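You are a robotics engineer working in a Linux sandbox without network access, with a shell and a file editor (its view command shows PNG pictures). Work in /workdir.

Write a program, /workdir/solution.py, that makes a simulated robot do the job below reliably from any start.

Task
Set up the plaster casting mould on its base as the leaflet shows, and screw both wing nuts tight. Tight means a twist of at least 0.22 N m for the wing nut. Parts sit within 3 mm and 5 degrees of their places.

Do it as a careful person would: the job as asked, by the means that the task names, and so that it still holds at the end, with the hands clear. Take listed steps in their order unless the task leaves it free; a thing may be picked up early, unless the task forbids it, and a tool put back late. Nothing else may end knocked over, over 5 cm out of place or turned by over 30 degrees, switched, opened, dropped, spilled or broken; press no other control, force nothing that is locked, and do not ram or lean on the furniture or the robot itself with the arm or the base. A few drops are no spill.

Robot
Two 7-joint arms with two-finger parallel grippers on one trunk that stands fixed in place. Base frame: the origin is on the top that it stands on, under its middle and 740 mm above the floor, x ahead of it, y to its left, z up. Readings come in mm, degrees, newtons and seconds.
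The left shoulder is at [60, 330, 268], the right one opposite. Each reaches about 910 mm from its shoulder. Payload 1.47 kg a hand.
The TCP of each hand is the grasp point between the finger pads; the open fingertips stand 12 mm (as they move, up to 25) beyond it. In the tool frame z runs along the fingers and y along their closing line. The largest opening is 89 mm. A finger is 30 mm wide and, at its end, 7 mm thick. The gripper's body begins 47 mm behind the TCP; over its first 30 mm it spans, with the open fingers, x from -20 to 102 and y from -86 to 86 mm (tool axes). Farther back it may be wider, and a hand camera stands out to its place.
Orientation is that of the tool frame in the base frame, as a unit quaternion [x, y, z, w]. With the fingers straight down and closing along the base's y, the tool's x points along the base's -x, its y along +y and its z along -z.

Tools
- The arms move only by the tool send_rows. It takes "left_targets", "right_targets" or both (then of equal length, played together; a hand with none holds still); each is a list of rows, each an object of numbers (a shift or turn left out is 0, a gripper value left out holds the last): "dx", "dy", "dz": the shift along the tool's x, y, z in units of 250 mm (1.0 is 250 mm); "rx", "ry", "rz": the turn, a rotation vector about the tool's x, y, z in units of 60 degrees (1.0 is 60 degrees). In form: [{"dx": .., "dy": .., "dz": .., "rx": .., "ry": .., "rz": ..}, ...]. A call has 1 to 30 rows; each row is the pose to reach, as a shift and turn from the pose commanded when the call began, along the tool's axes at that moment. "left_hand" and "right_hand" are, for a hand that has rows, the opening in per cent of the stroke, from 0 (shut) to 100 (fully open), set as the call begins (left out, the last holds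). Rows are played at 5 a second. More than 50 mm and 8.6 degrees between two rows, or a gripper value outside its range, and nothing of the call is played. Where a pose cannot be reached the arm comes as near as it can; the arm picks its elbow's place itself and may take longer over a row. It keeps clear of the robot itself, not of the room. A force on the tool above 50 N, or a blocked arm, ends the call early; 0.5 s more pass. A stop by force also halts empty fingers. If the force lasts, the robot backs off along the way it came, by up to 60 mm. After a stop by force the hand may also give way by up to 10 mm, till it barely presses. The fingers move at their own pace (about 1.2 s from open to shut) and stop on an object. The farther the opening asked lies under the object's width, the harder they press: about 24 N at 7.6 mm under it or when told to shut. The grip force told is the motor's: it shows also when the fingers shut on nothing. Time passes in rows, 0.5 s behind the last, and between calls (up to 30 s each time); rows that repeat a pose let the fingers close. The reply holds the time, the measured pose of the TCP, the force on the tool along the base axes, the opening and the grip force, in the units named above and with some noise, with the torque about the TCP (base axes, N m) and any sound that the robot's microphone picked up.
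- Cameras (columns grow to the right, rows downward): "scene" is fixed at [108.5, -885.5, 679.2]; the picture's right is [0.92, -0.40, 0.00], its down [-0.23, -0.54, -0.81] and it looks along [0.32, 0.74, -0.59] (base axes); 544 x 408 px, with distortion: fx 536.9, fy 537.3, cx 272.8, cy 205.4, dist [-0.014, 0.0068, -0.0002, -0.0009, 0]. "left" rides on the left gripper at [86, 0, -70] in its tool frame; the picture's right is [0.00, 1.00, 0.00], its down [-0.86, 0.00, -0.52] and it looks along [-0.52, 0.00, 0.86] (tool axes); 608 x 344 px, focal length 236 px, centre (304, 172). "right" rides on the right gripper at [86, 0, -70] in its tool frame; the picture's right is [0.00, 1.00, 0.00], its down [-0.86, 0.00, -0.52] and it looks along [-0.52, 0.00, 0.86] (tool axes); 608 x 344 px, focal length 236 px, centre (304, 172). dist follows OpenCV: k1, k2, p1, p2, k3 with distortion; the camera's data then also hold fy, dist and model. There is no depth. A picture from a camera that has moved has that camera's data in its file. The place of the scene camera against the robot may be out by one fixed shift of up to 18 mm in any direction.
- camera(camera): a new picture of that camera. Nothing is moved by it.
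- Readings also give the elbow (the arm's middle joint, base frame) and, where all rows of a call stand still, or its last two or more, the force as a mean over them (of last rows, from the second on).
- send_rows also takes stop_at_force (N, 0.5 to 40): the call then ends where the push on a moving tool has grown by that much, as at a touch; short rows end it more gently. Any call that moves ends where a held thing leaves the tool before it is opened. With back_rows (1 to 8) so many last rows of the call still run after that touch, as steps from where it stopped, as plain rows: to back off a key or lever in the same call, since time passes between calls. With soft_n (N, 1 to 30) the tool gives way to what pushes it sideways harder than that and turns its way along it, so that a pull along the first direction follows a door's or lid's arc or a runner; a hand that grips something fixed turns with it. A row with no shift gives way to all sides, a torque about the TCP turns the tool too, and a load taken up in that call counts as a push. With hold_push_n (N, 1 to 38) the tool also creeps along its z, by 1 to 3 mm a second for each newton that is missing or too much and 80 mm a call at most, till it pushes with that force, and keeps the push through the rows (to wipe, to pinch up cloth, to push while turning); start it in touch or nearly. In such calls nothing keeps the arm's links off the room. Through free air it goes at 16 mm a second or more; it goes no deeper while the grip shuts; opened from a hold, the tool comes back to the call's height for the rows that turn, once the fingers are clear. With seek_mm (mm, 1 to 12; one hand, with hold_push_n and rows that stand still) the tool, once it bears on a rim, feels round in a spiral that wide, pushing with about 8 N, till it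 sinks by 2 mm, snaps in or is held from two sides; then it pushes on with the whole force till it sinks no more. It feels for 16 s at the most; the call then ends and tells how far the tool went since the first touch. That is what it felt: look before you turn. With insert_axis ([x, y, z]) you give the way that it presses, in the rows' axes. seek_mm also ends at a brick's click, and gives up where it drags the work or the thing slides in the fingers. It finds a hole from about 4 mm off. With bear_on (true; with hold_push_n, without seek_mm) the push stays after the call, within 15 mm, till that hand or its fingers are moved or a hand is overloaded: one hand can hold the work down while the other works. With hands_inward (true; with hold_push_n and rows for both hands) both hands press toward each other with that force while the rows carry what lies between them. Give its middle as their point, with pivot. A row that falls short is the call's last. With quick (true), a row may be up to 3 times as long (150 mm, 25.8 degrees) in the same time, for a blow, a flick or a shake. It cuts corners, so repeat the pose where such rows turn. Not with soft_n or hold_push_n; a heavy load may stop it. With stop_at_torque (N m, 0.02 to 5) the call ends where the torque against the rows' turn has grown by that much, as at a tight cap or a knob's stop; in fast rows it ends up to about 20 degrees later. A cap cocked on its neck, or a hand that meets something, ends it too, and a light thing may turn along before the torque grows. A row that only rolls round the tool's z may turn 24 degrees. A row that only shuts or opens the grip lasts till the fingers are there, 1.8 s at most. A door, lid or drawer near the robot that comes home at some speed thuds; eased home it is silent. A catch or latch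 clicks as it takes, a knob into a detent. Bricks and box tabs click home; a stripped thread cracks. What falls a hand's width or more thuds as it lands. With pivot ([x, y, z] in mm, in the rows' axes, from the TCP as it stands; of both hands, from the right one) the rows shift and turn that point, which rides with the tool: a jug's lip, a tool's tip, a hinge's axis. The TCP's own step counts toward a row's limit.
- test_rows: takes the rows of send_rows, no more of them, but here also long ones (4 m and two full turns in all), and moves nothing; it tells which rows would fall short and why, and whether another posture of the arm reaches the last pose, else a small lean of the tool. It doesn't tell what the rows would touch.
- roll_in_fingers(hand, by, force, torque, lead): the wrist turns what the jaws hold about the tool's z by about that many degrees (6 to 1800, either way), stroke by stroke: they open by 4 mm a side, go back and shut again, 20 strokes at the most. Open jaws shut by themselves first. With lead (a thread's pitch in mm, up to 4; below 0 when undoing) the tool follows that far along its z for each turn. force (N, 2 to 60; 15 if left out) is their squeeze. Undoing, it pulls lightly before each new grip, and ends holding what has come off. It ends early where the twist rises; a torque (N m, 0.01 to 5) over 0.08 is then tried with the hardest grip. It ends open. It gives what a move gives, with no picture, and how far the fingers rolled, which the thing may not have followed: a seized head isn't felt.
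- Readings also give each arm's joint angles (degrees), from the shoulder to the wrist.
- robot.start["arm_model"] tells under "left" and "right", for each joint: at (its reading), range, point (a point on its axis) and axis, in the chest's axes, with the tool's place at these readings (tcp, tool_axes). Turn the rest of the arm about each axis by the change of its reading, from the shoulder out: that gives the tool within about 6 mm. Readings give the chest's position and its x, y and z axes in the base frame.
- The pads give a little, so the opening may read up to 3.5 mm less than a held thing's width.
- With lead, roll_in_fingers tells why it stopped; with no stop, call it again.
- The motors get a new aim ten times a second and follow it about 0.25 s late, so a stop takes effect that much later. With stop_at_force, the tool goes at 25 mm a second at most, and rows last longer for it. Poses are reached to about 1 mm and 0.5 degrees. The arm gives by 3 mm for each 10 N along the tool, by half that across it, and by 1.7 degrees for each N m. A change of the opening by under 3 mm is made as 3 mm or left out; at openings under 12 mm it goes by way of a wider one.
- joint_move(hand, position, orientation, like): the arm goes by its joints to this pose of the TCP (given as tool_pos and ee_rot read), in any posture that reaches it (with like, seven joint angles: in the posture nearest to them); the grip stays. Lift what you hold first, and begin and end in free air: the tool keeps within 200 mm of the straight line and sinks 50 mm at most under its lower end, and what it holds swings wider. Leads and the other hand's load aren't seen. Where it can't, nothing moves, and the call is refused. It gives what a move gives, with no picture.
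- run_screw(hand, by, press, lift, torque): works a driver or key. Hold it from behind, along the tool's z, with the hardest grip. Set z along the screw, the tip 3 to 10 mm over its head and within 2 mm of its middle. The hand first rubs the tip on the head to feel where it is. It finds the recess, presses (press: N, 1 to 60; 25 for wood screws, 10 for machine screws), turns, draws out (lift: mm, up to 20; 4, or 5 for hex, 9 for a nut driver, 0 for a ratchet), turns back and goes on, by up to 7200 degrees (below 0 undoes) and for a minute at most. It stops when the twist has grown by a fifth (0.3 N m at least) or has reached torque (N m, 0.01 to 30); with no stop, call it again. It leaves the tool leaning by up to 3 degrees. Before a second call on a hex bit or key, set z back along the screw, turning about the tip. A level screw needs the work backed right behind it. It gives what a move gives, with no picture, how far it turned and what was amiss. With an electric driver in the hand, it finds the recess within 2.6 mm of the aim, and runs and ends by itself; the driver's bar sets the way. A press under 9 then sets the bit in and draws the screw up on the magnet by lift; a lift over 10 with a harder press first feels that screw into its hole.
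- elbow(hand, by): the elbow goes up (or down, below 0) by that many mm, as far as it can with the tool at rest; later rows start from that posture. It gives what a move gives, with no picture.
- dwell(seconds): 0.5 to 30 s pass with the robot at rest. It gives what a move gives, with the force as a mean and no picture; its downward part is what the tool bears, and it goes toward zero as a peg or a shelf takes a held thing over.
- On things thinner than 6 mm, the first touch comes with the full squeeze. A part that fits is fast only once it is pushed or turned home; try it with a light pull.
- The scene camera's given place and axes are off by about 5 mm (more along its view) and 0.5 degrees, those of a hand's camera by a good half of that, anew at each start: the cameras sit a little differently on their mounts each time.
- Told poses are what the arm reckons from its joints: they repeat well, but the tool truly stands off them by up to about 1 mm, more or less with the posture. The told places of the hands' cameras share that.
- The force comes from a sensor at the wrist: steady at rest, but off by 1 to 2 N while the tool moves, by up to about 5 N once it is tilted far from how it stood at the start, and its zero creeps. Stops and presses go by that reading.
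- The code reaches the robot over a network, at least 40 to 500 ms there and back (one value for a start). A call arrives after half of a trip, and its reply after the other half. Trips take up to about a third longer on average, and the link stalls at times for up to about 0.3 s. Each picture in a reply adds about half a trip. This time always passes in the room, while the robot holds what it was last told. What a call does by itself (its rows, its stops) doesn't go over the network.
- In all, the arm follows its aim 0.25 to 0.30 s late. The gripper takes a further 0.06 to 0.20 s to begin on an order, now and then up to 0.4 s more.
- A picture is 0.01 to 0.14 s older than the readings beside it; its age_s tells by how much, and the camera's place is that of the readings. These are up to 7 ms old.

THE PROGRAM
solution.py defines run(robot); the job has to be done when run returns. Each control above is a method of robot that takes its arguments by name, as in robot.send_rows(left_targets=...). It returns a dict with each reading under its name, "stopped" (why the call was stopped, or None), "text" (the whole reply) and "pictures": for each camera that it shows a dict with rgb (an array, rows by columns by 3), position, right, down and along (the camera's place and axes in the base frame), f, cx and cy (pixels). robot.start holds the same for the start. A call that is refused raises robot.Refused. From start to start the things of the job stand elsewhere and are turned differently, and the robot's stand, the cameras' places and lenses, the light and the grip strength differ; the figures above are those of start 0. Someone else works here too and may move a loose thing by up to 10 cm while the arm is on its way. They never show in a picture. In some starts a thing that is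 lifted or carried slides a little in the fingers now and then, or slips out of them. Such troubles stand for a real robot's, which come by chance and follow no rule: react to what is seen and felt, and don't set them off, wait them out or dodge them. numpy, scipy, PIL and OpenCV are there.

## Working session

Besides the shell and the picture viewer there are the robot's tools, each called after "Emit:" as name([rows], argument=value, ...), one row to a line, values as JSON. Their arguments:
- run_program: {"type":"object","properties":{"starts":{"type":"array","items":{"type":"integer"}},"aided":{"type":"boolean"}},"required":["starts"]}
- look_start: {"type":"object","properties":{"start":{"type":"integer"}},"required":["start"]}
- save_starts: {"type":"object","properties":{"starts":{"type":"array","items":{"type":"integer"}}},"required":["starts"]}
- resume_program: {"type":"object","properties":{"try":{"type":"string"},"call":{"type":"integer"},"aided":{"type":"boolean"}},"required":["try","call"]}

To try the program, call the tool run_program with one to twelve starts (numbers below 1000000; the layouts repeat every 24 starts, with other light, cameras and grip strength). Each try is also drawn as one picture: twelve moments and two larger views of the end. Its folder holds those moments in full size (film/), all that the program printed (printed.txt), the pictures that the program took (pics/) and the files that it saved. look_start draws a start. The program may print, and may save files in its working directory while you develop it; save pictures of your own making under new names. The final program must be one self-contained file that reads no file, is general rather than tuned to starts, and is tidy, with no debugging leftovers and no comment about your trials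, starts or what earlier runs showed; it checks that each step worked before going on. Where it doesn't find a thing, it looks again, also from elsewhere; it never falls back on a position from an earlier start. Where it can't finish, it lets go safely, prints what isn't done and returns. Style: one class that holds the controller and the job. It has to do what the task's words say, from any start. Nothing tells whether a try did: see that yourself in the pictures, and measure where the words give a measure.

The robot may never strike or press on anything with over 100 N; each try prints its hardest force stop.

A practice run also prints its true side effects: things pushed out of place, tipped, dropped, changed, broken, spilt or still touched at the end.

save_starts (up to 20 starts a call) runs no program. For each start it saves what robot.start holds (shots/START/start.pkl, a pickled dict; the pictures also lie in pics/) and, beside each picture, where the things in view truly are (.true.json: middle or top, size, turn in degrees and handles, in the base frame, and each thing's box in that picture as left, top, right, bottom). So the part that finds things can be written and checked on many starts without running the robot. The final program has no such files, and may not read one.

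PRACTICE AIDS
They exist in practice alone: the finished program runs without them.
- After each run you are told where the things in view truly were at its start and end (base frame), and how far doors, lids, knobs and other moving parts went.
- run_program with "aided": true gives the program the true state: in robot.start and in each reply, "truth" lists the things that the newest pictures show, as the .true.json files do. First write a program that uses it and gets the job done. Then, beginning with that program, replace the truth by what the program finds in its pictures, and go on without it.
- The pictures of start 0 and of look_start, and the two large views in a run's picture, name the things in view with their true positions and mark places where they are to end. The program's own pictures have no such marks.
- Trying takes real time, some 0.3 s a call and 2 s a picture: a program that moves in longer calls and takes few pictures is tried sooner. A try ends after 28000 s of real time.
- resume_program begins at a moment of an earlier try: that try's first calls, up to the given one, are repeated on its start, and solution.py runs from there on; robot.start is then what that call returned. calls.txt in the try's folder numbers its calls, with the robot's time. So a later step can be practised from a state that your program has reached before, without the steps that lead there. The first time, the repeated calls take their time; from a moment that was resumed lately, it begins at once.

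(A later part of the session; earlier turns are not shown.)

```bash
cd /workdir && ls && wc -l src/*.py && cat src/cfg.py && cat build.py
```

```text
base2.npy
build.py
data
ex1.py
ex2.py
ex3.py
ex4.py
exh.py
fl.py
lg.py
lib0.py
mk.py
mk2.py
mk3.py
mkstate.py
mont.py
mountL2.npy
overview.py
pics
pv.py
rect.py
rp.py
runs
sh.sh
shots
solution.py
src
src_ctx3
src_ctx4
src_ctx6
src_ctx7
start0
t1.py
t10.py
t11.py
t12.py
t13.py
t14.py
t15.py
t16.py
t17.py
t18.py
t19.py
t2.py
t20.py
t21.py
t22.py
t23.py
t24.py
t25.py
t26.py
t27.py
t28.py
t29.py
t3.py
t30.py
t31.py
t32.py
t33.py
t34.py
t35.py
t36.py
t37.py
t38.py
t39.py
t4.py
t40.py
t41.py
t42.py
t43.py
t44.py
t45.py
t46.py
t47.py
t48.py
t49.py
t5.py
t50.py
t51.py
t52.py
t53.py
t54.py
t55.py
t56.py
t57.py
t58.py
t59.py
t6.py
t60.py
t61.py
t62.py
t63.py
t64.py
t65.py
t7.py
t8.py
t9.py
tr.py
tv.py
v
   63 src/arm.py
    1 src/cfg.py
   28 src/dev.py
  890 src/job.py
   84 src/main.py
    8 src/main_survey.py
  656 src/vis.py
   24 src/x_nut.py
   38 src/x_reach.py
 1792 total
DROPS, DROP_P, SEED, STATE, UPTO = 0, 0.0, 0, None, 11
import sys
parts=['vis','arm','job']+sys.argv[1:]
open('solution.py','w').write(''.join(open(f'src/{p}.py').read() for p in parts))
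```

```bash
cd /workdir && cat src/vis.py
```

```text
"""Sets up the plaster casting mould as its leaflet shows and screws both wing nuts tight.

Lengths are in mm, angles in degrees, poses are 4 x 4 matrices in the base frame.
"""
from collections import Counter
from contextlib import suppress
from functools import lru_cache, partial
from types import SimpleNamespace as Record

import cv2
import numpy as np
from scipy.spatial import ConvexHull
from scipy.spatial.transform import Rotation

X, Y, Z = np.eye(3)


# ---------------------------------------------------------------- poses

def shift(x=0.0, y=0.0, z=0.0):
    pose = np.eye(4)
    pose[:3, 3] = x, y, z
    return pose


def turn(axis, degrees):
    pose = np.eye(4)
    pose[:3, :3] = cv2.Rodrigues(np.radians(degrees) * np.asarray(axis, float))[0]
    return pose


def nudge(step):
    """The pose for a shift (first three numbers) and a rotation vector (last three); for rows of those, as many poses."""
    pose = np.tile(np.eye(4), (*step.shape[:-1], 1, 1))
    pose[..., :3, 3], pose[..., :3, :3] = step[..., :3], Rotation.from_rotvec(step[..., 3:], degrees=True).as_matrix()
    return pose


def step_of(pose):
    return np.r_[pose[:3, 3], Rotation.from_matrix(pose[:3, :3]).as_rotvec(degrees=True)]


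def inverse(pose):
    return np.linalg.inv(pose)


def carry(pose, points):
    return np.asarray(points, float) @ pose[:3, :3].T + pose[:3, 3]


def heading(pose):
    return np.degrees(np.arctan2(pose[1, 0], pose[0, 0]))


def wrap(degrees, period=360.0):
    return (degrees + period / 2) % period - period / 2


def length(vectors):
    return np.linalg.norm(vectors, axis=-1)


def unit(vectors):
    return vectors / (length(vectors)[..., None] + 1e-12)


# ---------------------------------------------------------------- shapes, as unions of convex solids

def box(x, y, z):
    return np.array([[a, b, c] for a in x for b in y for c in z], float)


def plate(outline, thickness):
    return np.array([[x, side * thickness / 2, z] for x, z in outline for side in (-1, 1)], float)


def post(x, radius, z, sides=16):
    angles = np.arange(sides) * 2 * np.pi / sides
    return np.array([[x + radius * np.cos(a), radius * np.sin(a), c] for a in angles for c in z])


def bevelled(x0, x1, z0, z1, bevel, thickness):
    """A plate with its two corners at z1 cut off."""
    below = z1 - bevel * np.sign(z1 - z0)
    return plate([(x0, z0), (x1, z0), (x1, below), (x1 - bevel, z1), (x0 + bevel, z1), (x0, below)], thickness)


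def make_shape(solids, spacing=3.0):
    """The faces of each solid, points spread along all edges, and points well inside."""
    faces, points, along, core = [], [], [], []
    for corners in solids:
        hull, first = ConvexHull(corners), len(points)
        faces.append(np.unique(hull.equations.round(5), axis=0))
        for i, neighbours in enumerate(hull.neighbors):
            for k, j in enumerate(neighbours):
                if i < j and hull.equations[i, :3] @ hull.equations[j, :3] < 0.999:
                    a, b = corners[np.delete(hull.simplices[i], k)]
                    count = max(1, round(min(length(b - a) / spacing, 2.5 * length(b - a) ** 0.5)))
                    points += [a + (b - a) * (n + 0.5) / count for n in range(count)]
                    along += [unit(b - a)] * count
        core += [(point + corners.mean(0)) / 2 for point in points[first::3]]
    corners = np.vstack(solids)
    middle = (corners.min(0) + corners.max(0)) / 2
    return Record(faces=faces, corners=corners, points=np.array(points), along=np.array(along), core=np.array(core),
                  middle=middle, radius=length(corners - middle).max())


def cast(shape, eye, targets):
    """Where the rays from eye to the targets first meet the shape (1 is at the target), and its normal there."""
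    rays = targets - eye
    first, normal = np.full(len(rays), np.inf), np.zeros((len(rays), 3))
    for faces in shape.faces:
        slope = rays @ faces[:, :3].T + 1e-12
        reach = -(faces[:, :3] @ eye + faces[:, 3]) / slope
        entering = np.where(slope < 0, reach, -np.inf)
        enter = entering.max(1)
        hit = (enter < np.where(slope > 0, reach, np.inf).min(1)) & (enter > 0) & (enter < first)
        first[hit] = enter[hit]
        normal[hit] = faces[entering[hit].argmax(1), :3]
    return first, normal


def depth_in(shape, points):
    """How deep each point lies in the shape; below zero outside it."""
    return np.max([-(points @ faces[:, :3].T + faces[:, 3]).max(1) for faces in shape.faces], axis=0)


def clearance(shape, pose, others, most=25.0, by="points"):
    """The least room between the shape and the others, up to most; by "core" it tells how deeply they overlap."""
    for other, place in others:
        relative = inverse(pose) @ place
        if length(carry(relative, other.middle) - shape.middle) < shape.radius + other.radius + most:
            for solid, points in ((shape, carry(relative, getattr(other, by))),
                                  (other, carry(inverse(relative), getattr(shape, by)))):
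                near = ((points > solid.corners.min(0) - most) & (points < solid.corners.max(0) + most)).all(1)
                if near.any():
                    most = min(most, -depth_in(solid, points[near]).max())
                if most < -2:
                    return most
    return most


def visible_edges(shape, eye, up, margin):
    """Edge points seen from eye: the way out across each, whether it is on the outline or a top face, and its weight."""
    seen = (1 - cast(shape, eye, shape.points)[0]) * length(shape.points - eye) < 0.3
    points, spread = shape.points[seen], np.cross(shape.along[seen], unit(shape.points[seen] - eye))
    offsets = np.array([-margin, -0.1, 0.1, margin])[:, None, None]
    reach, normal = cast(shape, eye, (points + offsets * unit(spread)).reshape(-1, 3))
    reach, normal = np.minimum(reach.reshape(4, -1), 9.0), normal.reshape(4, -1, 3)
    hit, step = reach < 9, abs(np.diff(reach, axis=0)) * length(points - eye) > 3
    outline = (hit[1] != hit[2]) & (hit[0] == hit[1]) & (hit[2] == hit[3])
    alike = (normal[:-1] * normal[1:]).sum(2)
    crease = hit.all(0) & ((alike[1] < 0.8) | step[1]) & (alike[0] > 0.9) & (alike[2] > 0.9)
    level = np.where(hit[1:3], normal[1:3] @ up, -2)
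    across = unit(spread) * np.where(level[0] >= level[1], 1, -1)[:, None]
    return [values[outline | crease] for values in (points, across, outline, level.max(0) > 0.8, length(spread))]


# ---------------------------------------------------------------- the parts; each has its origin under its middle

BASE_TOP, GROOVE_FLOOR, STUD_TOP = 18.0, 13.0, 88.0
STUD_X, GROOVE_Y, NOTCH_X = 113.0, 58.2, 70.5
FRAME_TOP, CLAMP_TOP, HUB_HEIGHT, RACK_FLOOR = 62.0, 72.0, 10.0, 6.0
WING = [(7.5, 1.0), (18.0, 12.5), (18.0, 18.0), (14.3, 20.0), (6.5, 10.0)]

BASE = make_shape([box((-135, 135), (-85, 85), (0, 16.5)), bevelled(-85, 85, 13, BASE_TOP, 1.5, 193)[:, [1, 0, 2]],
                   bevelled(-135, -96, 13, BASE_TOP, 1.5, 170), bevelled(96, 135, 13, BASE_TOP, 1.5, 170)], 4.0)
SEAMS = np.array([(x, y, BASE_TOP - 0.7) for x in (-95.3, 95.3) for y in range(-80, 81, 4) if abs(abs(y) - 29) < 21 or abs(y) > 66])
STUDS = make_shape([post(side * STUD_X, 4.0, (BASE_TOP, STUD_TOP), 6) for side in (-1, 1)])
PEG = make_shape([np.vstack([post(0, 4.0, (0, 4.5), 12), post(0, 2.6, (7,), 12)])])
MOULD, SQUEEZED_MOULD = (make_shape([box((-65, 65), (-half, half), (0, 19))], 2.0) for half in (24, 23.25))
LONG_BOARD = make_shape([box((-95, 95), (-4.5, 4.5), (0, 27))] + [
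    bevelled(a, b, 26, 49, 2, 9) for a, b in ((-95, -75.7), (-65.3, 65.3), (75.7, 95))], 1.5)
END_BOARD = make_shape([box((-80, 80), (-4.5, 4.5), (22, 44))] + [
    bevelled(a, b, 23, 0, 2, 9) for a, b in ((-80, -63.4), (-53, -5.2), (5.2, 53), (63.4, 80))], 1.5)
CLAMP = make_shape([box((-14, 14), (-12, 12), (0, 45)), box((-14, 46), (-12, 12), (44, 54))], 1.5)
NUT = make_shape([post(0, 8.0, (0, HUB_HEIGHT))] + [
    plate([(side * r, h) for r, h in WING], 3.5) for side in (-1, 1)], 1.0)
RACK = make_shape([box((-64, 64), (5.5 * side, 20 * side), (0, 16)) for side in (-1, 1)], 8.0)
POLE = make_shape([post(20, 52, (0, 105), 12), post(0, 22, (0, 700), 8)], 15.0)
OWN_COLUMN = make_shape([post(0, 63, (0, 12)), post(0, 52, (0, 600), 12)], 15.0)
OTHER_ARM = make_shape([post(0, 125, (0, 600), 12)], 15.0)
FOREARM = make_shape([post(0, 85, (-75, 200), 8)], 15.0)
WORK_SPACE = make_shape([box((-135, 135), (-85, 85), (10, 120))], 15.0)
LEAFLET = make_shape([plate([(-5, 0), (190, 0), (145, 265)], 430)], 10.0)

# Colour ranges against the bench's green: log(red / green), log(blue / green), blue plus half of red, brightness.
ANY = (-9.0, 9.0)
VARNISH = ((0.16, 0.68), ANY, (0.14, 0.36), (0.35, 1.5))
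COLOURS = {
    "bench": [((-0.12, 0.09), (-0.20, 0.11), ANY, (0.15, 1.9))],
    "wood": [((0.12, 0.38), (-0.50, 0.09), ANY, (0.30, 3.0))],
    "pink": [((0.27, 0.75), (0.07, 0.45), (0.32, 9.0), (0.45, 3.0))],
    "blue": [((-0.90, -0.10), (0.22, 0.90), ANY, (0.25, 3.0))],
    "varnish": [VARNISH],
    "brown": [VARNISH, ((0.33, 0.95), (-0.60, 0.10), ANY, (0.10, 0.90))],
    "yellow": [((0.12, 0.60), (-4.0, -0.50), ANY, (0.40, 3.0)), ((0.12, 0.40), (-0.60, -0.25), ANY, (1.2, 3.0))],
    "steel": [((-0.05, 0.22), (0.09, 0.42), ANY, (0.25, 3.0))],
    "white": [((0.02, 0.22), (0.03, 0.35), ANY, (1.00, 3.0))],
}


# ---------------------------------------------------------------- the hand, in the tool's axes

FULL_GAP = 89.0


def fingertip(gap):
    """How far the fingertips stand beyond the TCP; their linkage swings them out as they close."""
    return np.sqrt(55.0 ** 2 - (gap / 2 - 9) ** 2) - 30.0


def finger_solids(gap, grow=0.0):
    tip, inner, solids = fingertip(gap), gap / 2, []
    width = (-16 - grow, 16 + grow)
    for side in (-1, 1):
        solids += [box(width, side * np.array([inner - grow, inner + 7 + grow]), (tip - 45, tip + grow)),
                   box(width, side * np.array([inner, inner + 13 + grow]), (tip - 45, tip - 10 + grow)),
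                   np.vstack([box(width, side * np.array([inner + 1, inner + 19 + grow]), (tip - 38 + grow,)),
                              box(width, side * np.array([inner + 4, 55 + 0.36 * gap + grow]), (tip - 66, tip - 85))])]
    return solids


FINGER_ENDS = make_shape([box((-14.7, 15), side * (FULL_GAP / 2 + np.array([0.2, 7.6])), (-30, fingertip(FULL_GAP) - 1.4))
                          for side in (-1, 1)], 1.0)


@lru_cache
def hand_shape(gap):
    body = [box((-38, 38), (-56, 56), (-130, -45)), box((-62, 102), (-24, 24), (-130, -66)),
            post(0, 58, (-280, -130), 10)]
    return make_shape(finger_solids(gap) + body, 5.0)


# ---------------------------------------------------------------- pictures

MAP_CELL, GAMMA = 2.0, 2.2


def chroma(rgb):
    logs = np.log(cv2.GaussianBlur(rgb, (0, 0), 0.7) + 4.0)
    return logs[..., 0] - logs[..., 1], logs[..., 2] - logs[..., 1]


def bench_colour(pictures):
    """The commonest greenish colour, which all other colours are judged against."""
    rgb = np.vstack([picture["rgb"] for picture in pictures]).astype(np.float32)
    red, blue = chroma(rgb)
    chosen = (red < 0.1) & (blue < -0.08) & (red + blue < -0.16) & (rgb[..., 1] > 60)
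    for spread in (0.1, 0.06, 0.04):
        chosen = (np.hypot(red - np.median(red[chosen]), blue - np.median(blue[chosen])) < spread) & (rgb[..., 1] > 60)
    return np.median(red[chosen]), np.median(blue[chosen])


def told_pose(picture):
    pose = shift(*picture["position"])
    pose[:3, :3] = Rotation.from_matrix(np.transpose([picture[axis] for axis in ("right", "down", "along")])).as_matrix()
    return pose


def make_view(picture, bench, camera, misfit, gap):
    """camera is the camera's told pose on the tool, misfit its true pose against the told one."""
    told = told_pose(picture)
    tool = told @ inverse(camera)
    rgb = picture["rgb"].astype(np.float32)
    matrix = np.array([[picture["f"], 0, picture["cx"]], [0, picture.get("fy", picture["f"]), picture["cy"]], [0, 0, 1]])
    if "dist" in picture:
        rgb = cv2.undistort(rgb, matrix, np.asarray(picture["dist"], float))
    red, blue = np.subtract(chroma(rgb), np.float32(bench)[:, None, None])
    fingers = finger_solids(gap, 1.0)
    light = cv2.GaussianBlur(rgb ** GAMMA, (0, 0), 0.6)
    view = Record(light=light, rgb=light ** (1 / GAMMA), told=told, pose=told @ misfit, tool=tool, maps={},
                  focal=matrix[[0, 1], [0, 1]], centre=matrix[:2, 2] - 0.5, clear=np.ones_like(red),
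                  tones=(red, blue, blue + red / 2, rgb.max(2) / 118), blockers=[(make_shape(fingers, 50.0), tool)])
    for corners in fingers:
        cv2.fillConvexPoly(view.clear, cv2.convexHull(project(view, carry(tool, corners)).astype(np.int32)), 0.0)
    return view


def colour_map(view, colour):
    """How well each pixel fits the colour, from 0 to 1."""
    if colour not in view.maps:
        inside = [[np.minimum(tone - low, high - tone) / soft
                   for tone, (low, high), soft in zip(view.tones, ranges, (0.08, 0.08, 0.06, 0.1))]
                  for ranges in COLOURS[colour]]
        view.maps[colour] = np.clip(np.min(inside, axis=1).max(0) + 0.5, 0, 1).astype(np.float32)
    return view.maps[colour]


def project(view, points):
    local = (points - view.pose[:3, 3]) @ view.pose[:3, :3]
    return local[..., :2] / np.maximum(local[..., 2:], 1.0) * view.focal + view.centre


def on_level(view, pixels, height):
    """Where the pixels' rays meet the level plane at that height."""
    rays = np.c_[(pixels - view.centre) / view.focal, np.ones(len(pixels))] @ view.pose[:3, :3].T
    return view.pose[:3, 3] + rays * ((height - view.pose[2, 3]) / np.minimum(rays[:, 2], -0.05))[:, None]


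def in_picture(view, pixels, border=2):
    return ((pixels > border) & (pixels < np.array(view.rgb.shape[1::-1]) - 1 - border)).all(-1)


def unblocked(view, points, blockers=()):
    free = in_picture(view, project(view, points))
    for shape, pose in [*view.blockers, *blockers]:
        eye, targets = carry(inverse(pose), view.pose[:3, 3]), carry(inverse(pose), points)
        near = free & (length(np.cross(unit(targets - eye), shape.middle - eye)) < shape.radius)
        if near.any():
            free[near] = cast(shape, eye, targets[near])[0] > 0.998
    return free


def sample(image, pixels):
    pixels = pixels.astype(np.float32)
    return cv2.remap(image, pixels[..., 0], pixels[..., 1], cv2.INTER_LINEAR, borderMode=cv2.BORDER_REPLICATE)


def edges_in_view(view, shape, pose, blockers=()):
    """The shape's edges that nothing hides from the view; those that run in a rare direction weigh more."""
    eye = carry(inverse(pose), view.pose[:3, 3])
    margin = np.clip(2.0 * length(shape.middle - eye) / view.focal[0], 0.5, 1.6)
    points, across, *more = visible_edges(shape, eye, pose[2, :3], margin)
    sides = carry(pose, np.vstack([points - margin * across, points + margin * across]))
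    free = unblocked(view, sides, blockers).reshape(2, -1).all(0)
< truncated lines 327-394 >
...reach))
        if kind.shape is BASE:
            seams = SEAMS[unblocked(view, carry(pose, SEAMS), blockers)]
            across = unit(np.cross(Y, seams - carry(inverse(pose), view.pose[:3, 3])))
            equations.append(edge_equations(view, kind.colour, (seams, across, None, None, 1.0), pose, reach))
    return map(np.concatenate, zip(*equations))


def refine(views, kind, pose, frame, spread, blockers=(), reaches=(3, 3, 2, 1.5, 1.5), riders=()):
    """Fits the pose to the pictures' edges; spread tells how far it may well shift along and turn about the frame's axes.

    Also tells how sharply the pictures then show the edges in their places, from 0 to 1."""
    relative = inverse(pose) @ frame
    axes, total = relative[:3, :3], np.zeros(6)
    freedom = np.block([[axes, np.radians(np.cross(relative[:3, 3], axes.T).T)], [0 * axes, axes]]) * spread
    for reach in reaches:
        errors, weights, sharp, by_part, _ = all_equations(views, kind, pose, blockers, reach, riders)
        slopes = by_part @ freedom
        step = np.linalg.solve(slopes.T @ (slopes * weights[:, None]) + np.eye(6), slopes.T @ (errors * weights) - total)
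        total += step
        pose = pose @ nudge(freedom @ step)
    return pose, sharp.sum() / (len(sharp) + 10)


def finger_edges(view):
    """The outline of the open fingers' ends, whose place on the tool is known."""
    edges = visible_edges(FINGER_ENDS, carry(inverse(view.tool), view.pose[:3, 3]), np.zeros(3), 0.8)
    chosen = edges[2] & (edges[0][:, 2] > fingertip(FULL_GAP) - np.where(edges[0][:, 0] > 0, 10, 27))
    return [values[chosen] for values in edges]


def finger_equations(view, reach):
    *fit, by_part, by_camera = edge_equations(view, "bench", finger_edges(view), view.tool, reach)
    return *fit, 0 * by_part, by_camera


def rough_misfit(views):
    """The shift of a camera against its told pose that best explains where its views show the open fingers."""
    shifts = nudge(grid(span(9, 1), span(9, 1), span(18, 2), [0], [0], [0]))
    scores = [match(view, "bench", finger_edges(view), view.pose @ inverse(view.told @ shifts) @ view.tool, 0.8) for view in views]
    return shifts[np.sum(scores, 0).argmax()]


def calibrate(views, misfit, reaches, base=None):
    """Fits how one camera truly sits against its told pose to its views of the open fingers and, if given, of the base."""
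    likely = np.array([10, 10, 1, 0.01, 0.01, 10, 3, 3, 6, 0.3, 0.3, 0.3])
    total = np.r_[np.zeros(6), step_of(misfit)] / likely
    for reach in reaches:
        for view in views:
            view.pose = view.told @ nudge((total * likely)[6:])
        equations = [finger_equations(view, reach) for view in views]
        if base:
            pose = base.pose @ nudge((total * likely)[:6])
            equations.append(all_equations(views, base.kind, pose, [(STUDS, pose)], reach))
        errors, weights, _, by_part, by_camera = map(np.concatenate, zip(*equations))
        slopes = np.c_[by_part, by_camera] * likely
        total += np.linalg.solve(slopes.T @ (slopes * weights[:, None]) + np.eye(12), slopes.T @ (errors * weights) - total)
    return nudge((total * likely)[6:])


def grid(*ranges):
    return np.stack(np.meshgrid(*ranges, indexing="ij"), -1).reshape(-1, len(ranges))


def plan_map(views, colour, height, corner, size):
    """How well the views agree on the colour over a level plane, in cells of MAP_CELL from the corner on."""
    total, count = np.zeros(size[::-1], np.float32), np.zeros(size[::-1], np.float32)
    for view in views:
        lens = np.array([[view.focal[0], 0, view.centre[0], 0], [0, view.focal[1], view.centre[1], 0], [0, 0, 1, 0]])
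        cells = np.array([[MAP_CELL, 0, corner[0]], [0, MAP_CELL, corner[1]], [0, 0, height], [0, 0, 1]])
        seen, likely = (cv2.warpPerspective(image, lens @ inverse(view.pose) @ cells, tuple(size),
                                            flags=cv2.INTER_LINEAR | cv2.WARP_INVERSE_MAP)
                        for image in (view.clear, view.clear * colour_map(view, colour)))
        total, count = total + likely, count + seen
    return total / (count + 0.05)


def template_cells(radius):
    """The places in the plan of a square template's cells."""
    half = int(radius / MAP_CELL)
    return grid(*[np.arange(-half, half + 1.0) * MAP_CELL] * 2)[:, ::-1].reshape(2 * half + 1, -1, 2)


def best_fits(plan, template, yaws, area, most, apart):
    """The level poses in the area at which the template fits best; plan(corner, size) gives the map."""
    half = len(template) // 2
    size = (np.subtract(area[1], area[0]) / MAP_CELL).astype(int) + 2 * half + 1
    likely = plan(np.array(area[0]) - half * MAP_CELL, size)
    score, best_yaw = np.full(size[::-1] - 2 * half, -1.0), np.zeros(size[::-1] - 2 * half)
    for yaw in yaws:
        turned = cv2.warpAffine(np.float32(template), cv2.getRotationMatrix2D((half, half), -yaw, 1), template.shape)
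        fit = cv2.matchTemplate(likely, turned, cv2.TM_CCORR)
        best_yaw[fit > score], score = yaw, np.maximum(fit, score)
    poses = []
    while len(poses) < most and score.max() > 0.15:
        row, column = np.unravel_index(score.argmax(), score.shape)
        poses.append(shift(*np.add(area[0], (column * MAP_CELL, row * MAP_CELL))) @ turn(Z, best_yaw[row, column]))
        cv2.circle(score, (int(column), int(row)), int(apart / MAP_CELL), -1.0, -1)
    return poses


def propose(views, kind, rest, area, most):
    """The likeliest poses of a part that lies in the area as rest does, anywhere and turned any way."""
    rest = shift(*-carry(rest, kind.shape.middle)[:2]) @ rest
    corners = carry(rest, kind.shape.corners)
    cells = template_cells(length(corners[:, :2]).max() + 12)
    heights = np.linspace(corners[:, 2].min() + 1, corners[:, 2].max() - 1.7, 5)
    cuts = [depth_in(kind.shape, carry(inverse(rest), np.insert(cells.reshape(-1, 2), 2, height, 1))) for height in heights]
    best = np.argmax([(cut > -0.3).sum() * (100 + height) for cut, height in zip(cuts, heights)])
    cut = cuts[best].reshape(len(cells), -1)
    inside, around = cut > -0.3, (cut < -1.5) & (cut > -9)
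    symmetric = depth_in(kind.shape, carry(inverse(rest) @ turn(Z, 180), corners)).min() > -1
    yaws = np.linspace(0, 360, 2 * int(np.clip(0.65 * len(cells), 15, 60)), endpoint=False)
    places = best_fits(partial(plan_map, views, kind.top_colour, heights[best]), inside / inside.sum() - around / around.sum(),
                       yaws[:len(yaws) // 2] if symmetric else yaws, area, most, 20)
    return [place @ turn(Z, flip) @ rest for place in places for flip in ((0,) if symmetric else (0, 180))]


def find_leaflets(views):
    """The leaflets lean back from a straight foot, white against the bench, at the far side of the work."""
    def plan(corner, size):
        return plan_map(views, "white", 0, corner, size) - plan_map(views, "bench", 0, corner, size)
    x, y = template_cells(214).transpose(2, 0, 1)
    strip = (abs(x) < 13) & (abs(y) < 210)
    return best_fits(plan, strip * (np.sign(x) + 0.5) / strip.sum() / 2, range(-20, 21, 2), ((380, -560), (680, 640)), 2, 400)


def judge(views, kind, poses, blockers=(), pixels=1.5):
    """How well the views bear out that the part is there, from 0 to 1, for poses that lie near the first."""
    scores, weights = [np.zeros(len(poses))], [2.0]
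    for view in views:
        edges = edges_in_view(view, kind.shape, poses[0], blockers)
        if len(edges[0]) >= 10:
            band = pixels * length(carry(poses[0], edges[0]) - view.pose[:3, 3]).mean() / view.focal[0]
            scores.append(match(view, kind.colour, edges, np.asarray(poses), band))
            weights.append(min(len(edges[0]), 60) / band)
    return np.average(scores, 0, weights)


def locate(views, kind, pose, frame, ranges, spread, blockers=(), starts=3):
    """The sharpest fit, begun from the likeliest of the nudges that the six ranges span in the frame's axes."""
    steps = grid(*ranges)
    poses = frame @ nudge(steps) @ inverse(frame) @ pose
    scale = np.repeat([1, min(kind.shape.radius / 60, 1)], 3)
    steps = steps * scale
    scores, fits = judge(views, kind, [pose, *poses], blockers)[1:] - 0.002 * length(steps), []
    while len(fits) < starts and scores.max() > -1:
        best = scores.argmax()
        fit, sharp = refine(views, kind, poses[best], frame, spread, blockers)
        change = step_of(inverse(frame) @ fit @ inverse(pose) @ frame) * scale
        fits.append((fit, sharp - 0.004 * length(change)))
        scores[length(steps - steps[best]) < 3] = -1
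    return max(fits, key=lambda fit: fit[1])


def known_depth(view, things):
    """For every second pixel, how far ahead the nearest of the things lies."""
    rows, columns = view.clear[::2, ::2].shape
    rays = np.c_[(2 * grid(range(rows), range(columns))[:, ::-1] - view.centre) / view.focal, np.ones(rows * columns)]
    depth = np.full(len(rays), 1e4, np.float32)
    for shape, pose in things:
        eye, targets = carry(inverse(pose), view.pose[:3, 3]), carry(inverse(pose) @ view.pose, rays)
        near = length(np.cross(unit(targets - eye), shape.middle - eye)) < shape.radius
        depth[near] = np.minimum(depth[near], cast(shape, eye, targets[near])[0])
    return depth.reshape(rows, columns)


def hunt(views, kind, area, others, alike, most=5):
    """The poses, tilted any way, in which the part best covers its colour in all views; alike are things of that colour."""
    layers = []
    for view in views:
        explained = cv2.resize(np.float32(known_depth(view, alike) < 1e4), view.clear.shape[::-1])
        likely = colour_map(view, kind.colour)
        inner = np.clip(2 * cv2.GaussianBlur(likely, (0, 0), 2.5) - 1, 0, 1)
        likely = cv2.dilate(likely, np.ones((3, 3))) * (1 - 0.3 * inner) * (1 - 0.45 * cv2.dilate(explained, np.ones((5, 5))))
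        layers.append((view, cv2.GaussianBlur(likely, (0, 0), 0.7), known_depth(view, [*others, *view.blockers])))

    def cover(points):
        total, count = 0.0, 0.0
        for view, likely, depth in layers:
            pixels = project(view, points)
            seen = in_picture(view, pixels) & ((points - view.pose[:3, 3]) @ view.pose[:3, 2] < sample(depth, pixels / 2) + 1.5)
            total, count = total + seen * sample(likely, pixels), count + seen
        return ((total + 0.2) / (count + 1) * np.clip(1.5 + points[..., 2] / 4, 0, 1)).mean(1)

    random, shape = np.random.default_rng(0), kind.shape
    outline = (shape.points - shape.middle)[random.permutation(len(shape.points))[:60]]
    places = random.uniform((*area[0], 0), (*area[1], 95), (30000, 10, 3))
    scores = np.concatenate([cover(block[:, None]) for block in places.transpose(1, 0, 2)])
    places = places.transpose(1, 0, 2).reshape(-1, 3)[np.argsort(-scores)[:3000]]
    turns, scores = Rotation.random(len(places), random), np.zeros(len(places))
    for step in np.geomspace(shape.radius / 3, 0.5, 70):
        size = step * random.uniform(0, 1, (len(places), 1))
        new_places = places + size * random.normal(size=places.shape)
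        new_turns = turns * Rotation.from_rotvec(size * random.normal(size=places.shape) / outline.std(0) / 3)
        new_scores = cover(outline @ new_turns.as_matrix().transpose(0, 2, 1) + new_places[:, None])
        both = np.r_[scores, new_scores]
        kept = np.arange(len(scores)) + len(scores) * (new_scores > scores)
        kept = kept[np.argsort(-both[kept])[:int(0.96 * len(kept)) + 10]]
        places, turns, scores = np.r_[places, new_places][kept], Rotation.concatenate([turns, new_turns])[kept], both[kept]
    poses = []
    for place, rotation in zip(places, turns):
        pose = nudge(np.r_[place, rotation.as_rotvec(degrees=True)]) @ shift(*-shape.middle)
        points = carry(pose, shape.core)
        if len(poses) < most and all((depth_in(shape, carry(inverse(other), points)) > 0).mean() < 0.75 for other in poses):
            poses.append(pose)
    return poses


def locate_fallen(views, kind, pose, blockers):
    """The pose that fits the views best, near the given one or near one of its half turns."""
    random, middle = np.random.default_rng(0), shift(*kind.shape.middle)
    spread = kind.shape.points.var(0)
    scale = np.r_[1, 1, 1, np.degrees(1 / np.sqrt(spread.sum() - spread))]
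    for pixels in np.geomspace(min(kind.shape.radius / 7, 6), 1.5, 6):
        for _ in range(2):
            steps = random.normal(size=(150, 6)) * scale * pixels * 0.7
            scores = judge(views, kind, [pose, *pose @ middle @ nudge(steps) @ inverse(middle)], blockers, pixels)[1:]
            pose = pose @ middle @ nudge(steps[np.argsort(-scores)[:12]].mean(0)) @ inverse(middle)
        turned = [pose @ middle @ turn(axis, 180) @ inverse(middle) for axis in (0 * X, X, Y, Z)]
        pose = max(turned, key=lambda pose: judge(views, kind, [pose], blockers, pixels)[0])
    return refine(views, kind, pose, pose @ middle, (5, 5, 5, 10, 10, 10), blockers)[0]


def span(most, step):
    return np.arange(-most, most + step / 2, step)


def level_frame(kind, pose):
    return shift(*carry(pose, kind.shape.middle)) @ turn(Z, heading(pose))


def lying_nut(kind, pose):
    return kind.shape is NUT and pose[2, 2] < 0.6 and abs(pose[2, 0]) < 0.5


def unrolled(kind, pose):
    """A lying nut may have rolled onto one wing; this is its pose with the wings level."""
    return pose @ turn(Z, -np.degrees(np.arctan(pose[2, 0] / (pose[2, 1] + 1e-9)))) if lying_nut(kind, pose) else pose


def leeway(kind, pose):
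    """How far a resting part may well be from where it is thought to be, along and about its level axes."""
    return 10, 10, 0.1, 0.05, 10 if lying_nut(kind, pose) else 0.05, 10


def locate_resting(views, kind, pose, blockers):
    """The pose near the given one that fits the views best, for a part that rests on something level."""
    ranges = span(12, 1), span(3, 1), [0], [0], [0], span(3, 1) * 60 / kind.shape.radius
    if lying_nut(kind, pose):
        ranges = span(4, 1), span(4, 1), [0], [0], span(20, 10), span(12, 4)
    return locate(views, kind, unrolled(kind, pose), level_frame(kind, pose), ranges, leeway(kind, pose), blockers)[0]


def locate_held(view, kind, pose, width):
    """The pose of a part between the fingers; it is taken to have slid down only where the picture clearly says so."""
    kind = Record(colour=kind.colour, shape=SQUEEZED_MOULD if kind.shape is MOULD else kind.shape)
    pads = view.tool @ shift(z=fingertip(width) - 8)
    pose, sharp = locate([view], kind, pose, pads, (span(2, 0.5), span(1.5, 0.3), [0], [0], [0], span(1, 0.5)),
                         (2, 1, 0.3, 0.05, 0.2, 0.5), starts=1)
    slid, sharper = locate([view], kind, pose, pads, (span(12, 0.8), [0], np.arange(-2, 13, 2), [0], span(18, 2), [0]),
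                           (10, 1, 10, 0.05, 10, 0.5), starts=5)
    return slid if sharper > sharp + 0.03 and carry(slid, kind.shape.middle)[2] < carry(pose, kind.shape.middle)[2] + 0.3 else pose
```

```bash
cd /workdir && sed -n 325,397p src/vis.py; cat src/arm.py
```

```text
    sides = carry(pose, np.vstack([points - margin * across, points + margin * across]))
    free = unblocked(view, sides, blockers).reshape(2, -1).all(0)
    points, across, outline, top, weight = (values[free] for values in (points, across, *more))
    weight = weight / (((across @ across.T) ** 2) @ weight + 3) ** 0.6
    return points, across, outline, top, weight * len(weight) / (weight.sum() + 1e-9)


def colour_fit(inner, outer, outline, top):
    """How well the colours on both sides suit an edge; steep faces mirror their surroundings, so they tell nothing."""
    return np.where(top, (0.2 + 0.8 * inner) * (1 - 0.4 * outer * outline), 0.8)


def match(view, colour, edges, poses, band):
    """For each pose, how well the picture shows these edges to within band, from 0 to 1."""
    points, across, outline, top, weight = edges
    sides = [project(view, (points + offset * across) @ poses[:, :3, :3].transpose(0, 2, 1) + poses[:, None, :3, 3])
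             for offset in (-band, band)]
    inner, outer = (sample(view.rgb, side) for side in sides)
    contrast = np.clip(length(inner - outer) / (0.12 * length(inner + outer) + 4), 0, 1)
    inner, outer = (sample(colour_map(view, colour), side) for side in sides)
    good = colour_fit(inner, outer, outline, top) * np.maximum(contrast, inner - outer)
    return np.where(in_picture(view, sides[0], 0), good, 0.3) @ weight / len(weight)


def edge_offsets(view, colour, pixels, normals, outline, top, reach):
    """How many pixels along its normal each edge truly lies, and how sure that is. With no outline they are dark seams."""
    steps = np.arange(-reach - 2.0, reach + 2.01, 0.5)
    line = pixels[:, None] + steps[:, None] * normals[:, None]
    tangent = normals[:, None, ::-1] * (0.8, -0.8)
    light, likely = (sum(sample(image, line + k * tangent) for k in (-1, 0, 1)) / 3
                     for image in (view.light, colour_map(view, colour)))
    inner, outer, both = likely[:, :-8], likely[:, 8:], np.array([light ** (1 / GAMMA), light])
    if outline is None:
        slope, fits = length(both[:, :, :-6] + both[:, :, 6:]) - 2 * length(both[:, :, 3:-3]), inner * outer
    else:
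        slope, fits = length(both[:, :, 4:-2] - both[:, :, 2:-4]), colour_fit(inner, outer, outline[:, None], top[:, None])
    before, peak, after = slope[..., :-2], slope[..., 1:-1], slope[..., 2:]
    merit = (peak[1] >= before[1]) & (peak[1] > after[1]) & (peak[0] > 2.0)
    merit = merit * fits * peak[0] / (abs(peak[0]) + 10) * np.exp(-0.7 * (steps[4:-4] / reach) ** 2)
    best = np.arange(len(pixels)), merit.argmax(1)
    curve = np.minimum((before - 2 * peak + after)[1][best], -1e-6)
    return steps[4:-4][best[1]] + np.clip(0.25 * (before - after)[1][best] / curve, -0.5, 0.5), merit[best]


def edge_equations(view, colour, edges, pose, reach):
    """Pixel errors of the edges, their weights, and how a nudge of the part or of the camera changes them."""
    points, across, outline, top, weight = edges
    if len(points) < 5:
        return np.zeros(0), np.zeros(0), np.zeros(0), np.zeros((0, 6)), np.zeros((0, 6))
    local = carry(inverse(view.pose) @ pose, points)
    plane = across @ (view.pose[:3, :3].T @ pose[:3, :3]).T
    normals = unit(plane[:, :2])
    errors, sure = edge_offsets(view, colour, project(view, carry(pose, points)), normals, outline, top, reach)
    by_point = np.c_[normals, -(normals * local[:, :2]).sum(1) / local[:, 2]] * view.focal[0] / local[:, 2:]
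    in_part = by_point @ view.pose[:3, :3].T @ pose[:3, :3]
    by_part = np.c_[in_part, np.radians(np.cross(points, in_part))]
    by_camera = -np.c_[by_point, np.radians(np.cross(local, by_point))]
    sure = sure / (1 + (errors / (0.35 * reach)) ** 2) ** 2
    return errors, weight * sure, weight * np.sqrt(sure), by_part, by_camera


def all_equations(views, kind, pose, blockers, reach, riders=()):
    """The equations for the part's edges and for those of its riders, which are shapes with a colour and a seat on it."""
    equations = []
    for view in views:
        equations.append(edge_equations(view, kind.colour, edges_in_view(view, kind.shape, pose, blockers), pose, reach))
        for shape, colour, seat in riders:
            hiders = [other for other in blockers if other[0] is not shape or length((other[1] - pose @ seat)[:3, 3]) > 20]
            points, across, *more = edges_in_view(view, shape, pose @ seat, hiders)
            equations.append(edge_equations(view, colour, (carry(seat, points), across @ seat[:3, :3].T, *more), pose, reach))
        if kind.shape is BASE:
            seams = SEAMS[unblocked(view, carry(pose, SEAMS), blockers)]
            across = unit(np.cross(Y, seams - carry(inverse(pose), view.pose[:3, 3])))


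# ---------------------------------------------------------------- the arms

HANDS = ("left", "right")
DOWN = turn(Y, 180)
POSTURE_SEEDS = ((0, 0, 70), (40, 0, 70), (-40, 0, 70), (0, 100, 40), (0, -100, 40))


def make_arm(start, hand):
    model = start["arm_model"][hand]
    chest, tool = shift(*start["chest position"]), shift(*model["tcp"])
    chest[:3, :3], tool[:3, :3] = np.transpose(start["chest axes"]), np.transpose(model["tool_axes"])
    return Record(points=carry(chest, model["point"]), axes=unit(np.array(model["axis"]) @ chest[:3, :3].T),
                  at=np.array(model["at"]), limits=np.array(model["range"]), tool=chest @ tool)


def chain(arm, angles):
    """For each row of joint angles: a point on each joint's axis, the axes, and the tool's pose."""
    pose, points, axes = np.tile(np.eye(4), (len(angles), 1, 1)), [], []
    for point, axis, change in zip(arm.points, arm.axes, (angles - arm.at).T):
        points.append(pose[:, :3, :3] @ point + pose[:, :3, 3])
        axes.append(pose[:, :3, :3] @ axis)
        pose[:, :3, :3] = pose[:, :3, :3] @ Rotation.from_rotvec(np.outer(np.radians(change), axis)).as_matrix()
        pose[:, :3, 3] = points[-1] - pose[:, :3, :3] @ point
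    return np.stack(points, 1), np.stack(axes, 1), pose @ arm.tool


def solve_joints(arm, tools, angles):
    """Joint angles for the tool poses, with the third joint kept as it is, and how strained each posture is."""
    for _ in range(22):
        points, axes, reached = chain(arm, angles)
        twist = Rotation.from_matrix(tools[:, :3, :3] @ reached[:, :3, :3].transpose(0, 2, 1)).as_rotvec()
        miss = np.c_[(tools - reached)[:, :3, 3] / 300, twist]
        slopes = np.concatenate([np.cross(axes, reached[:, None, :3, 3] - points) / 300, axes], 2)
        slopes[:, 2] = 0
        step = (slopes @ np.linalg.solve(slopes.transpose(0, 2, 1) @ slopes + 0.002 * np.eye(6), miss[..., None]))[..., 0]
        angles = angles + np.degrees(step) * 0.5 / np.maximum(abs(step).max(1, keepdims=True), 0.5)
    angles = wrap(angles + [0, 0, 0, -90, 0, 0, 0]) + [0, 0, 0, 90, 0, 0, 0]
    spare = np.c_[arm.limits[:, 1] - angles, angles - arm.limits[:, 0], (angles[:, 3] - 44) / 2, abs(angles[:, 5]) - 8]
    spare[:, 3] += 5 - abs(angles[:, 2]) / 10  # the arm folds this much further by swinging its elbow aside
    strain = (np.clip(1 - spare / 14, 0, None) ** 2).sum(1) * 5 + abs(angles[:, 2]) / 20 + abs(angles[:, 4]) / 200
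    strain += angles[:, 5] < 0
    return angles, np.where((length(miss) < 0.01) & (spare.min(1) > 0.5), strain, np.inf)


def postures(arm, *stages):
    """The easiest posture for each list of tool poses, of which each stage is reached from the one before."""
    stages = [np.repeat(tools, len(POSTURE_SEEDS), 0) for tools in stages]
    wrists = stages[0][:, :3, 3] - 220 * stages[0][:, :3, 2] - arm.points[0]
    angles = np.tile([0.0, 0, 0, 110, 0, 0, 0], (len(wrists), 1))
    angles[:, [2, 4, 5]] = np.tile(POSTURE_SEEDS, (len(wrists) // len(POSTURE_SEEDS), 1))
    angles[:, 0] = np.degrees(np.arctan2(wrists[:, 1], wrists[:, 0])) * np.sign(arm.axes[0, 2]) - 0.7 * angles[:, 2]
    _, axes, reached = chain(arm, angles)
    sine = (np.cross(reached[:, :3, 1], stages[0][:, :3, 1]) * axes[:, 6]).sum(1)
    angles[:, 6] = np.degrees(np.arctan2(sine, (reached[:, :3, 1] * stages[0][:, :3, 1]).sum(1)))
    total = 0.0
    for number, tools in enumerate(stages):
        solved, strain = solve_joints(arm, tools, angles)
        total = total + strain + np.where((number > 0) & (abs(solved - angles).max(1) > 60), np.inf, 0)
        angles = solved
    best = total.reshape(-1, len(POSTURE_SEEDS)).argmin(1) + np.arange(0, len(total), len(POSTURE_SEEDS))
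    return angles[best], total[best]
```

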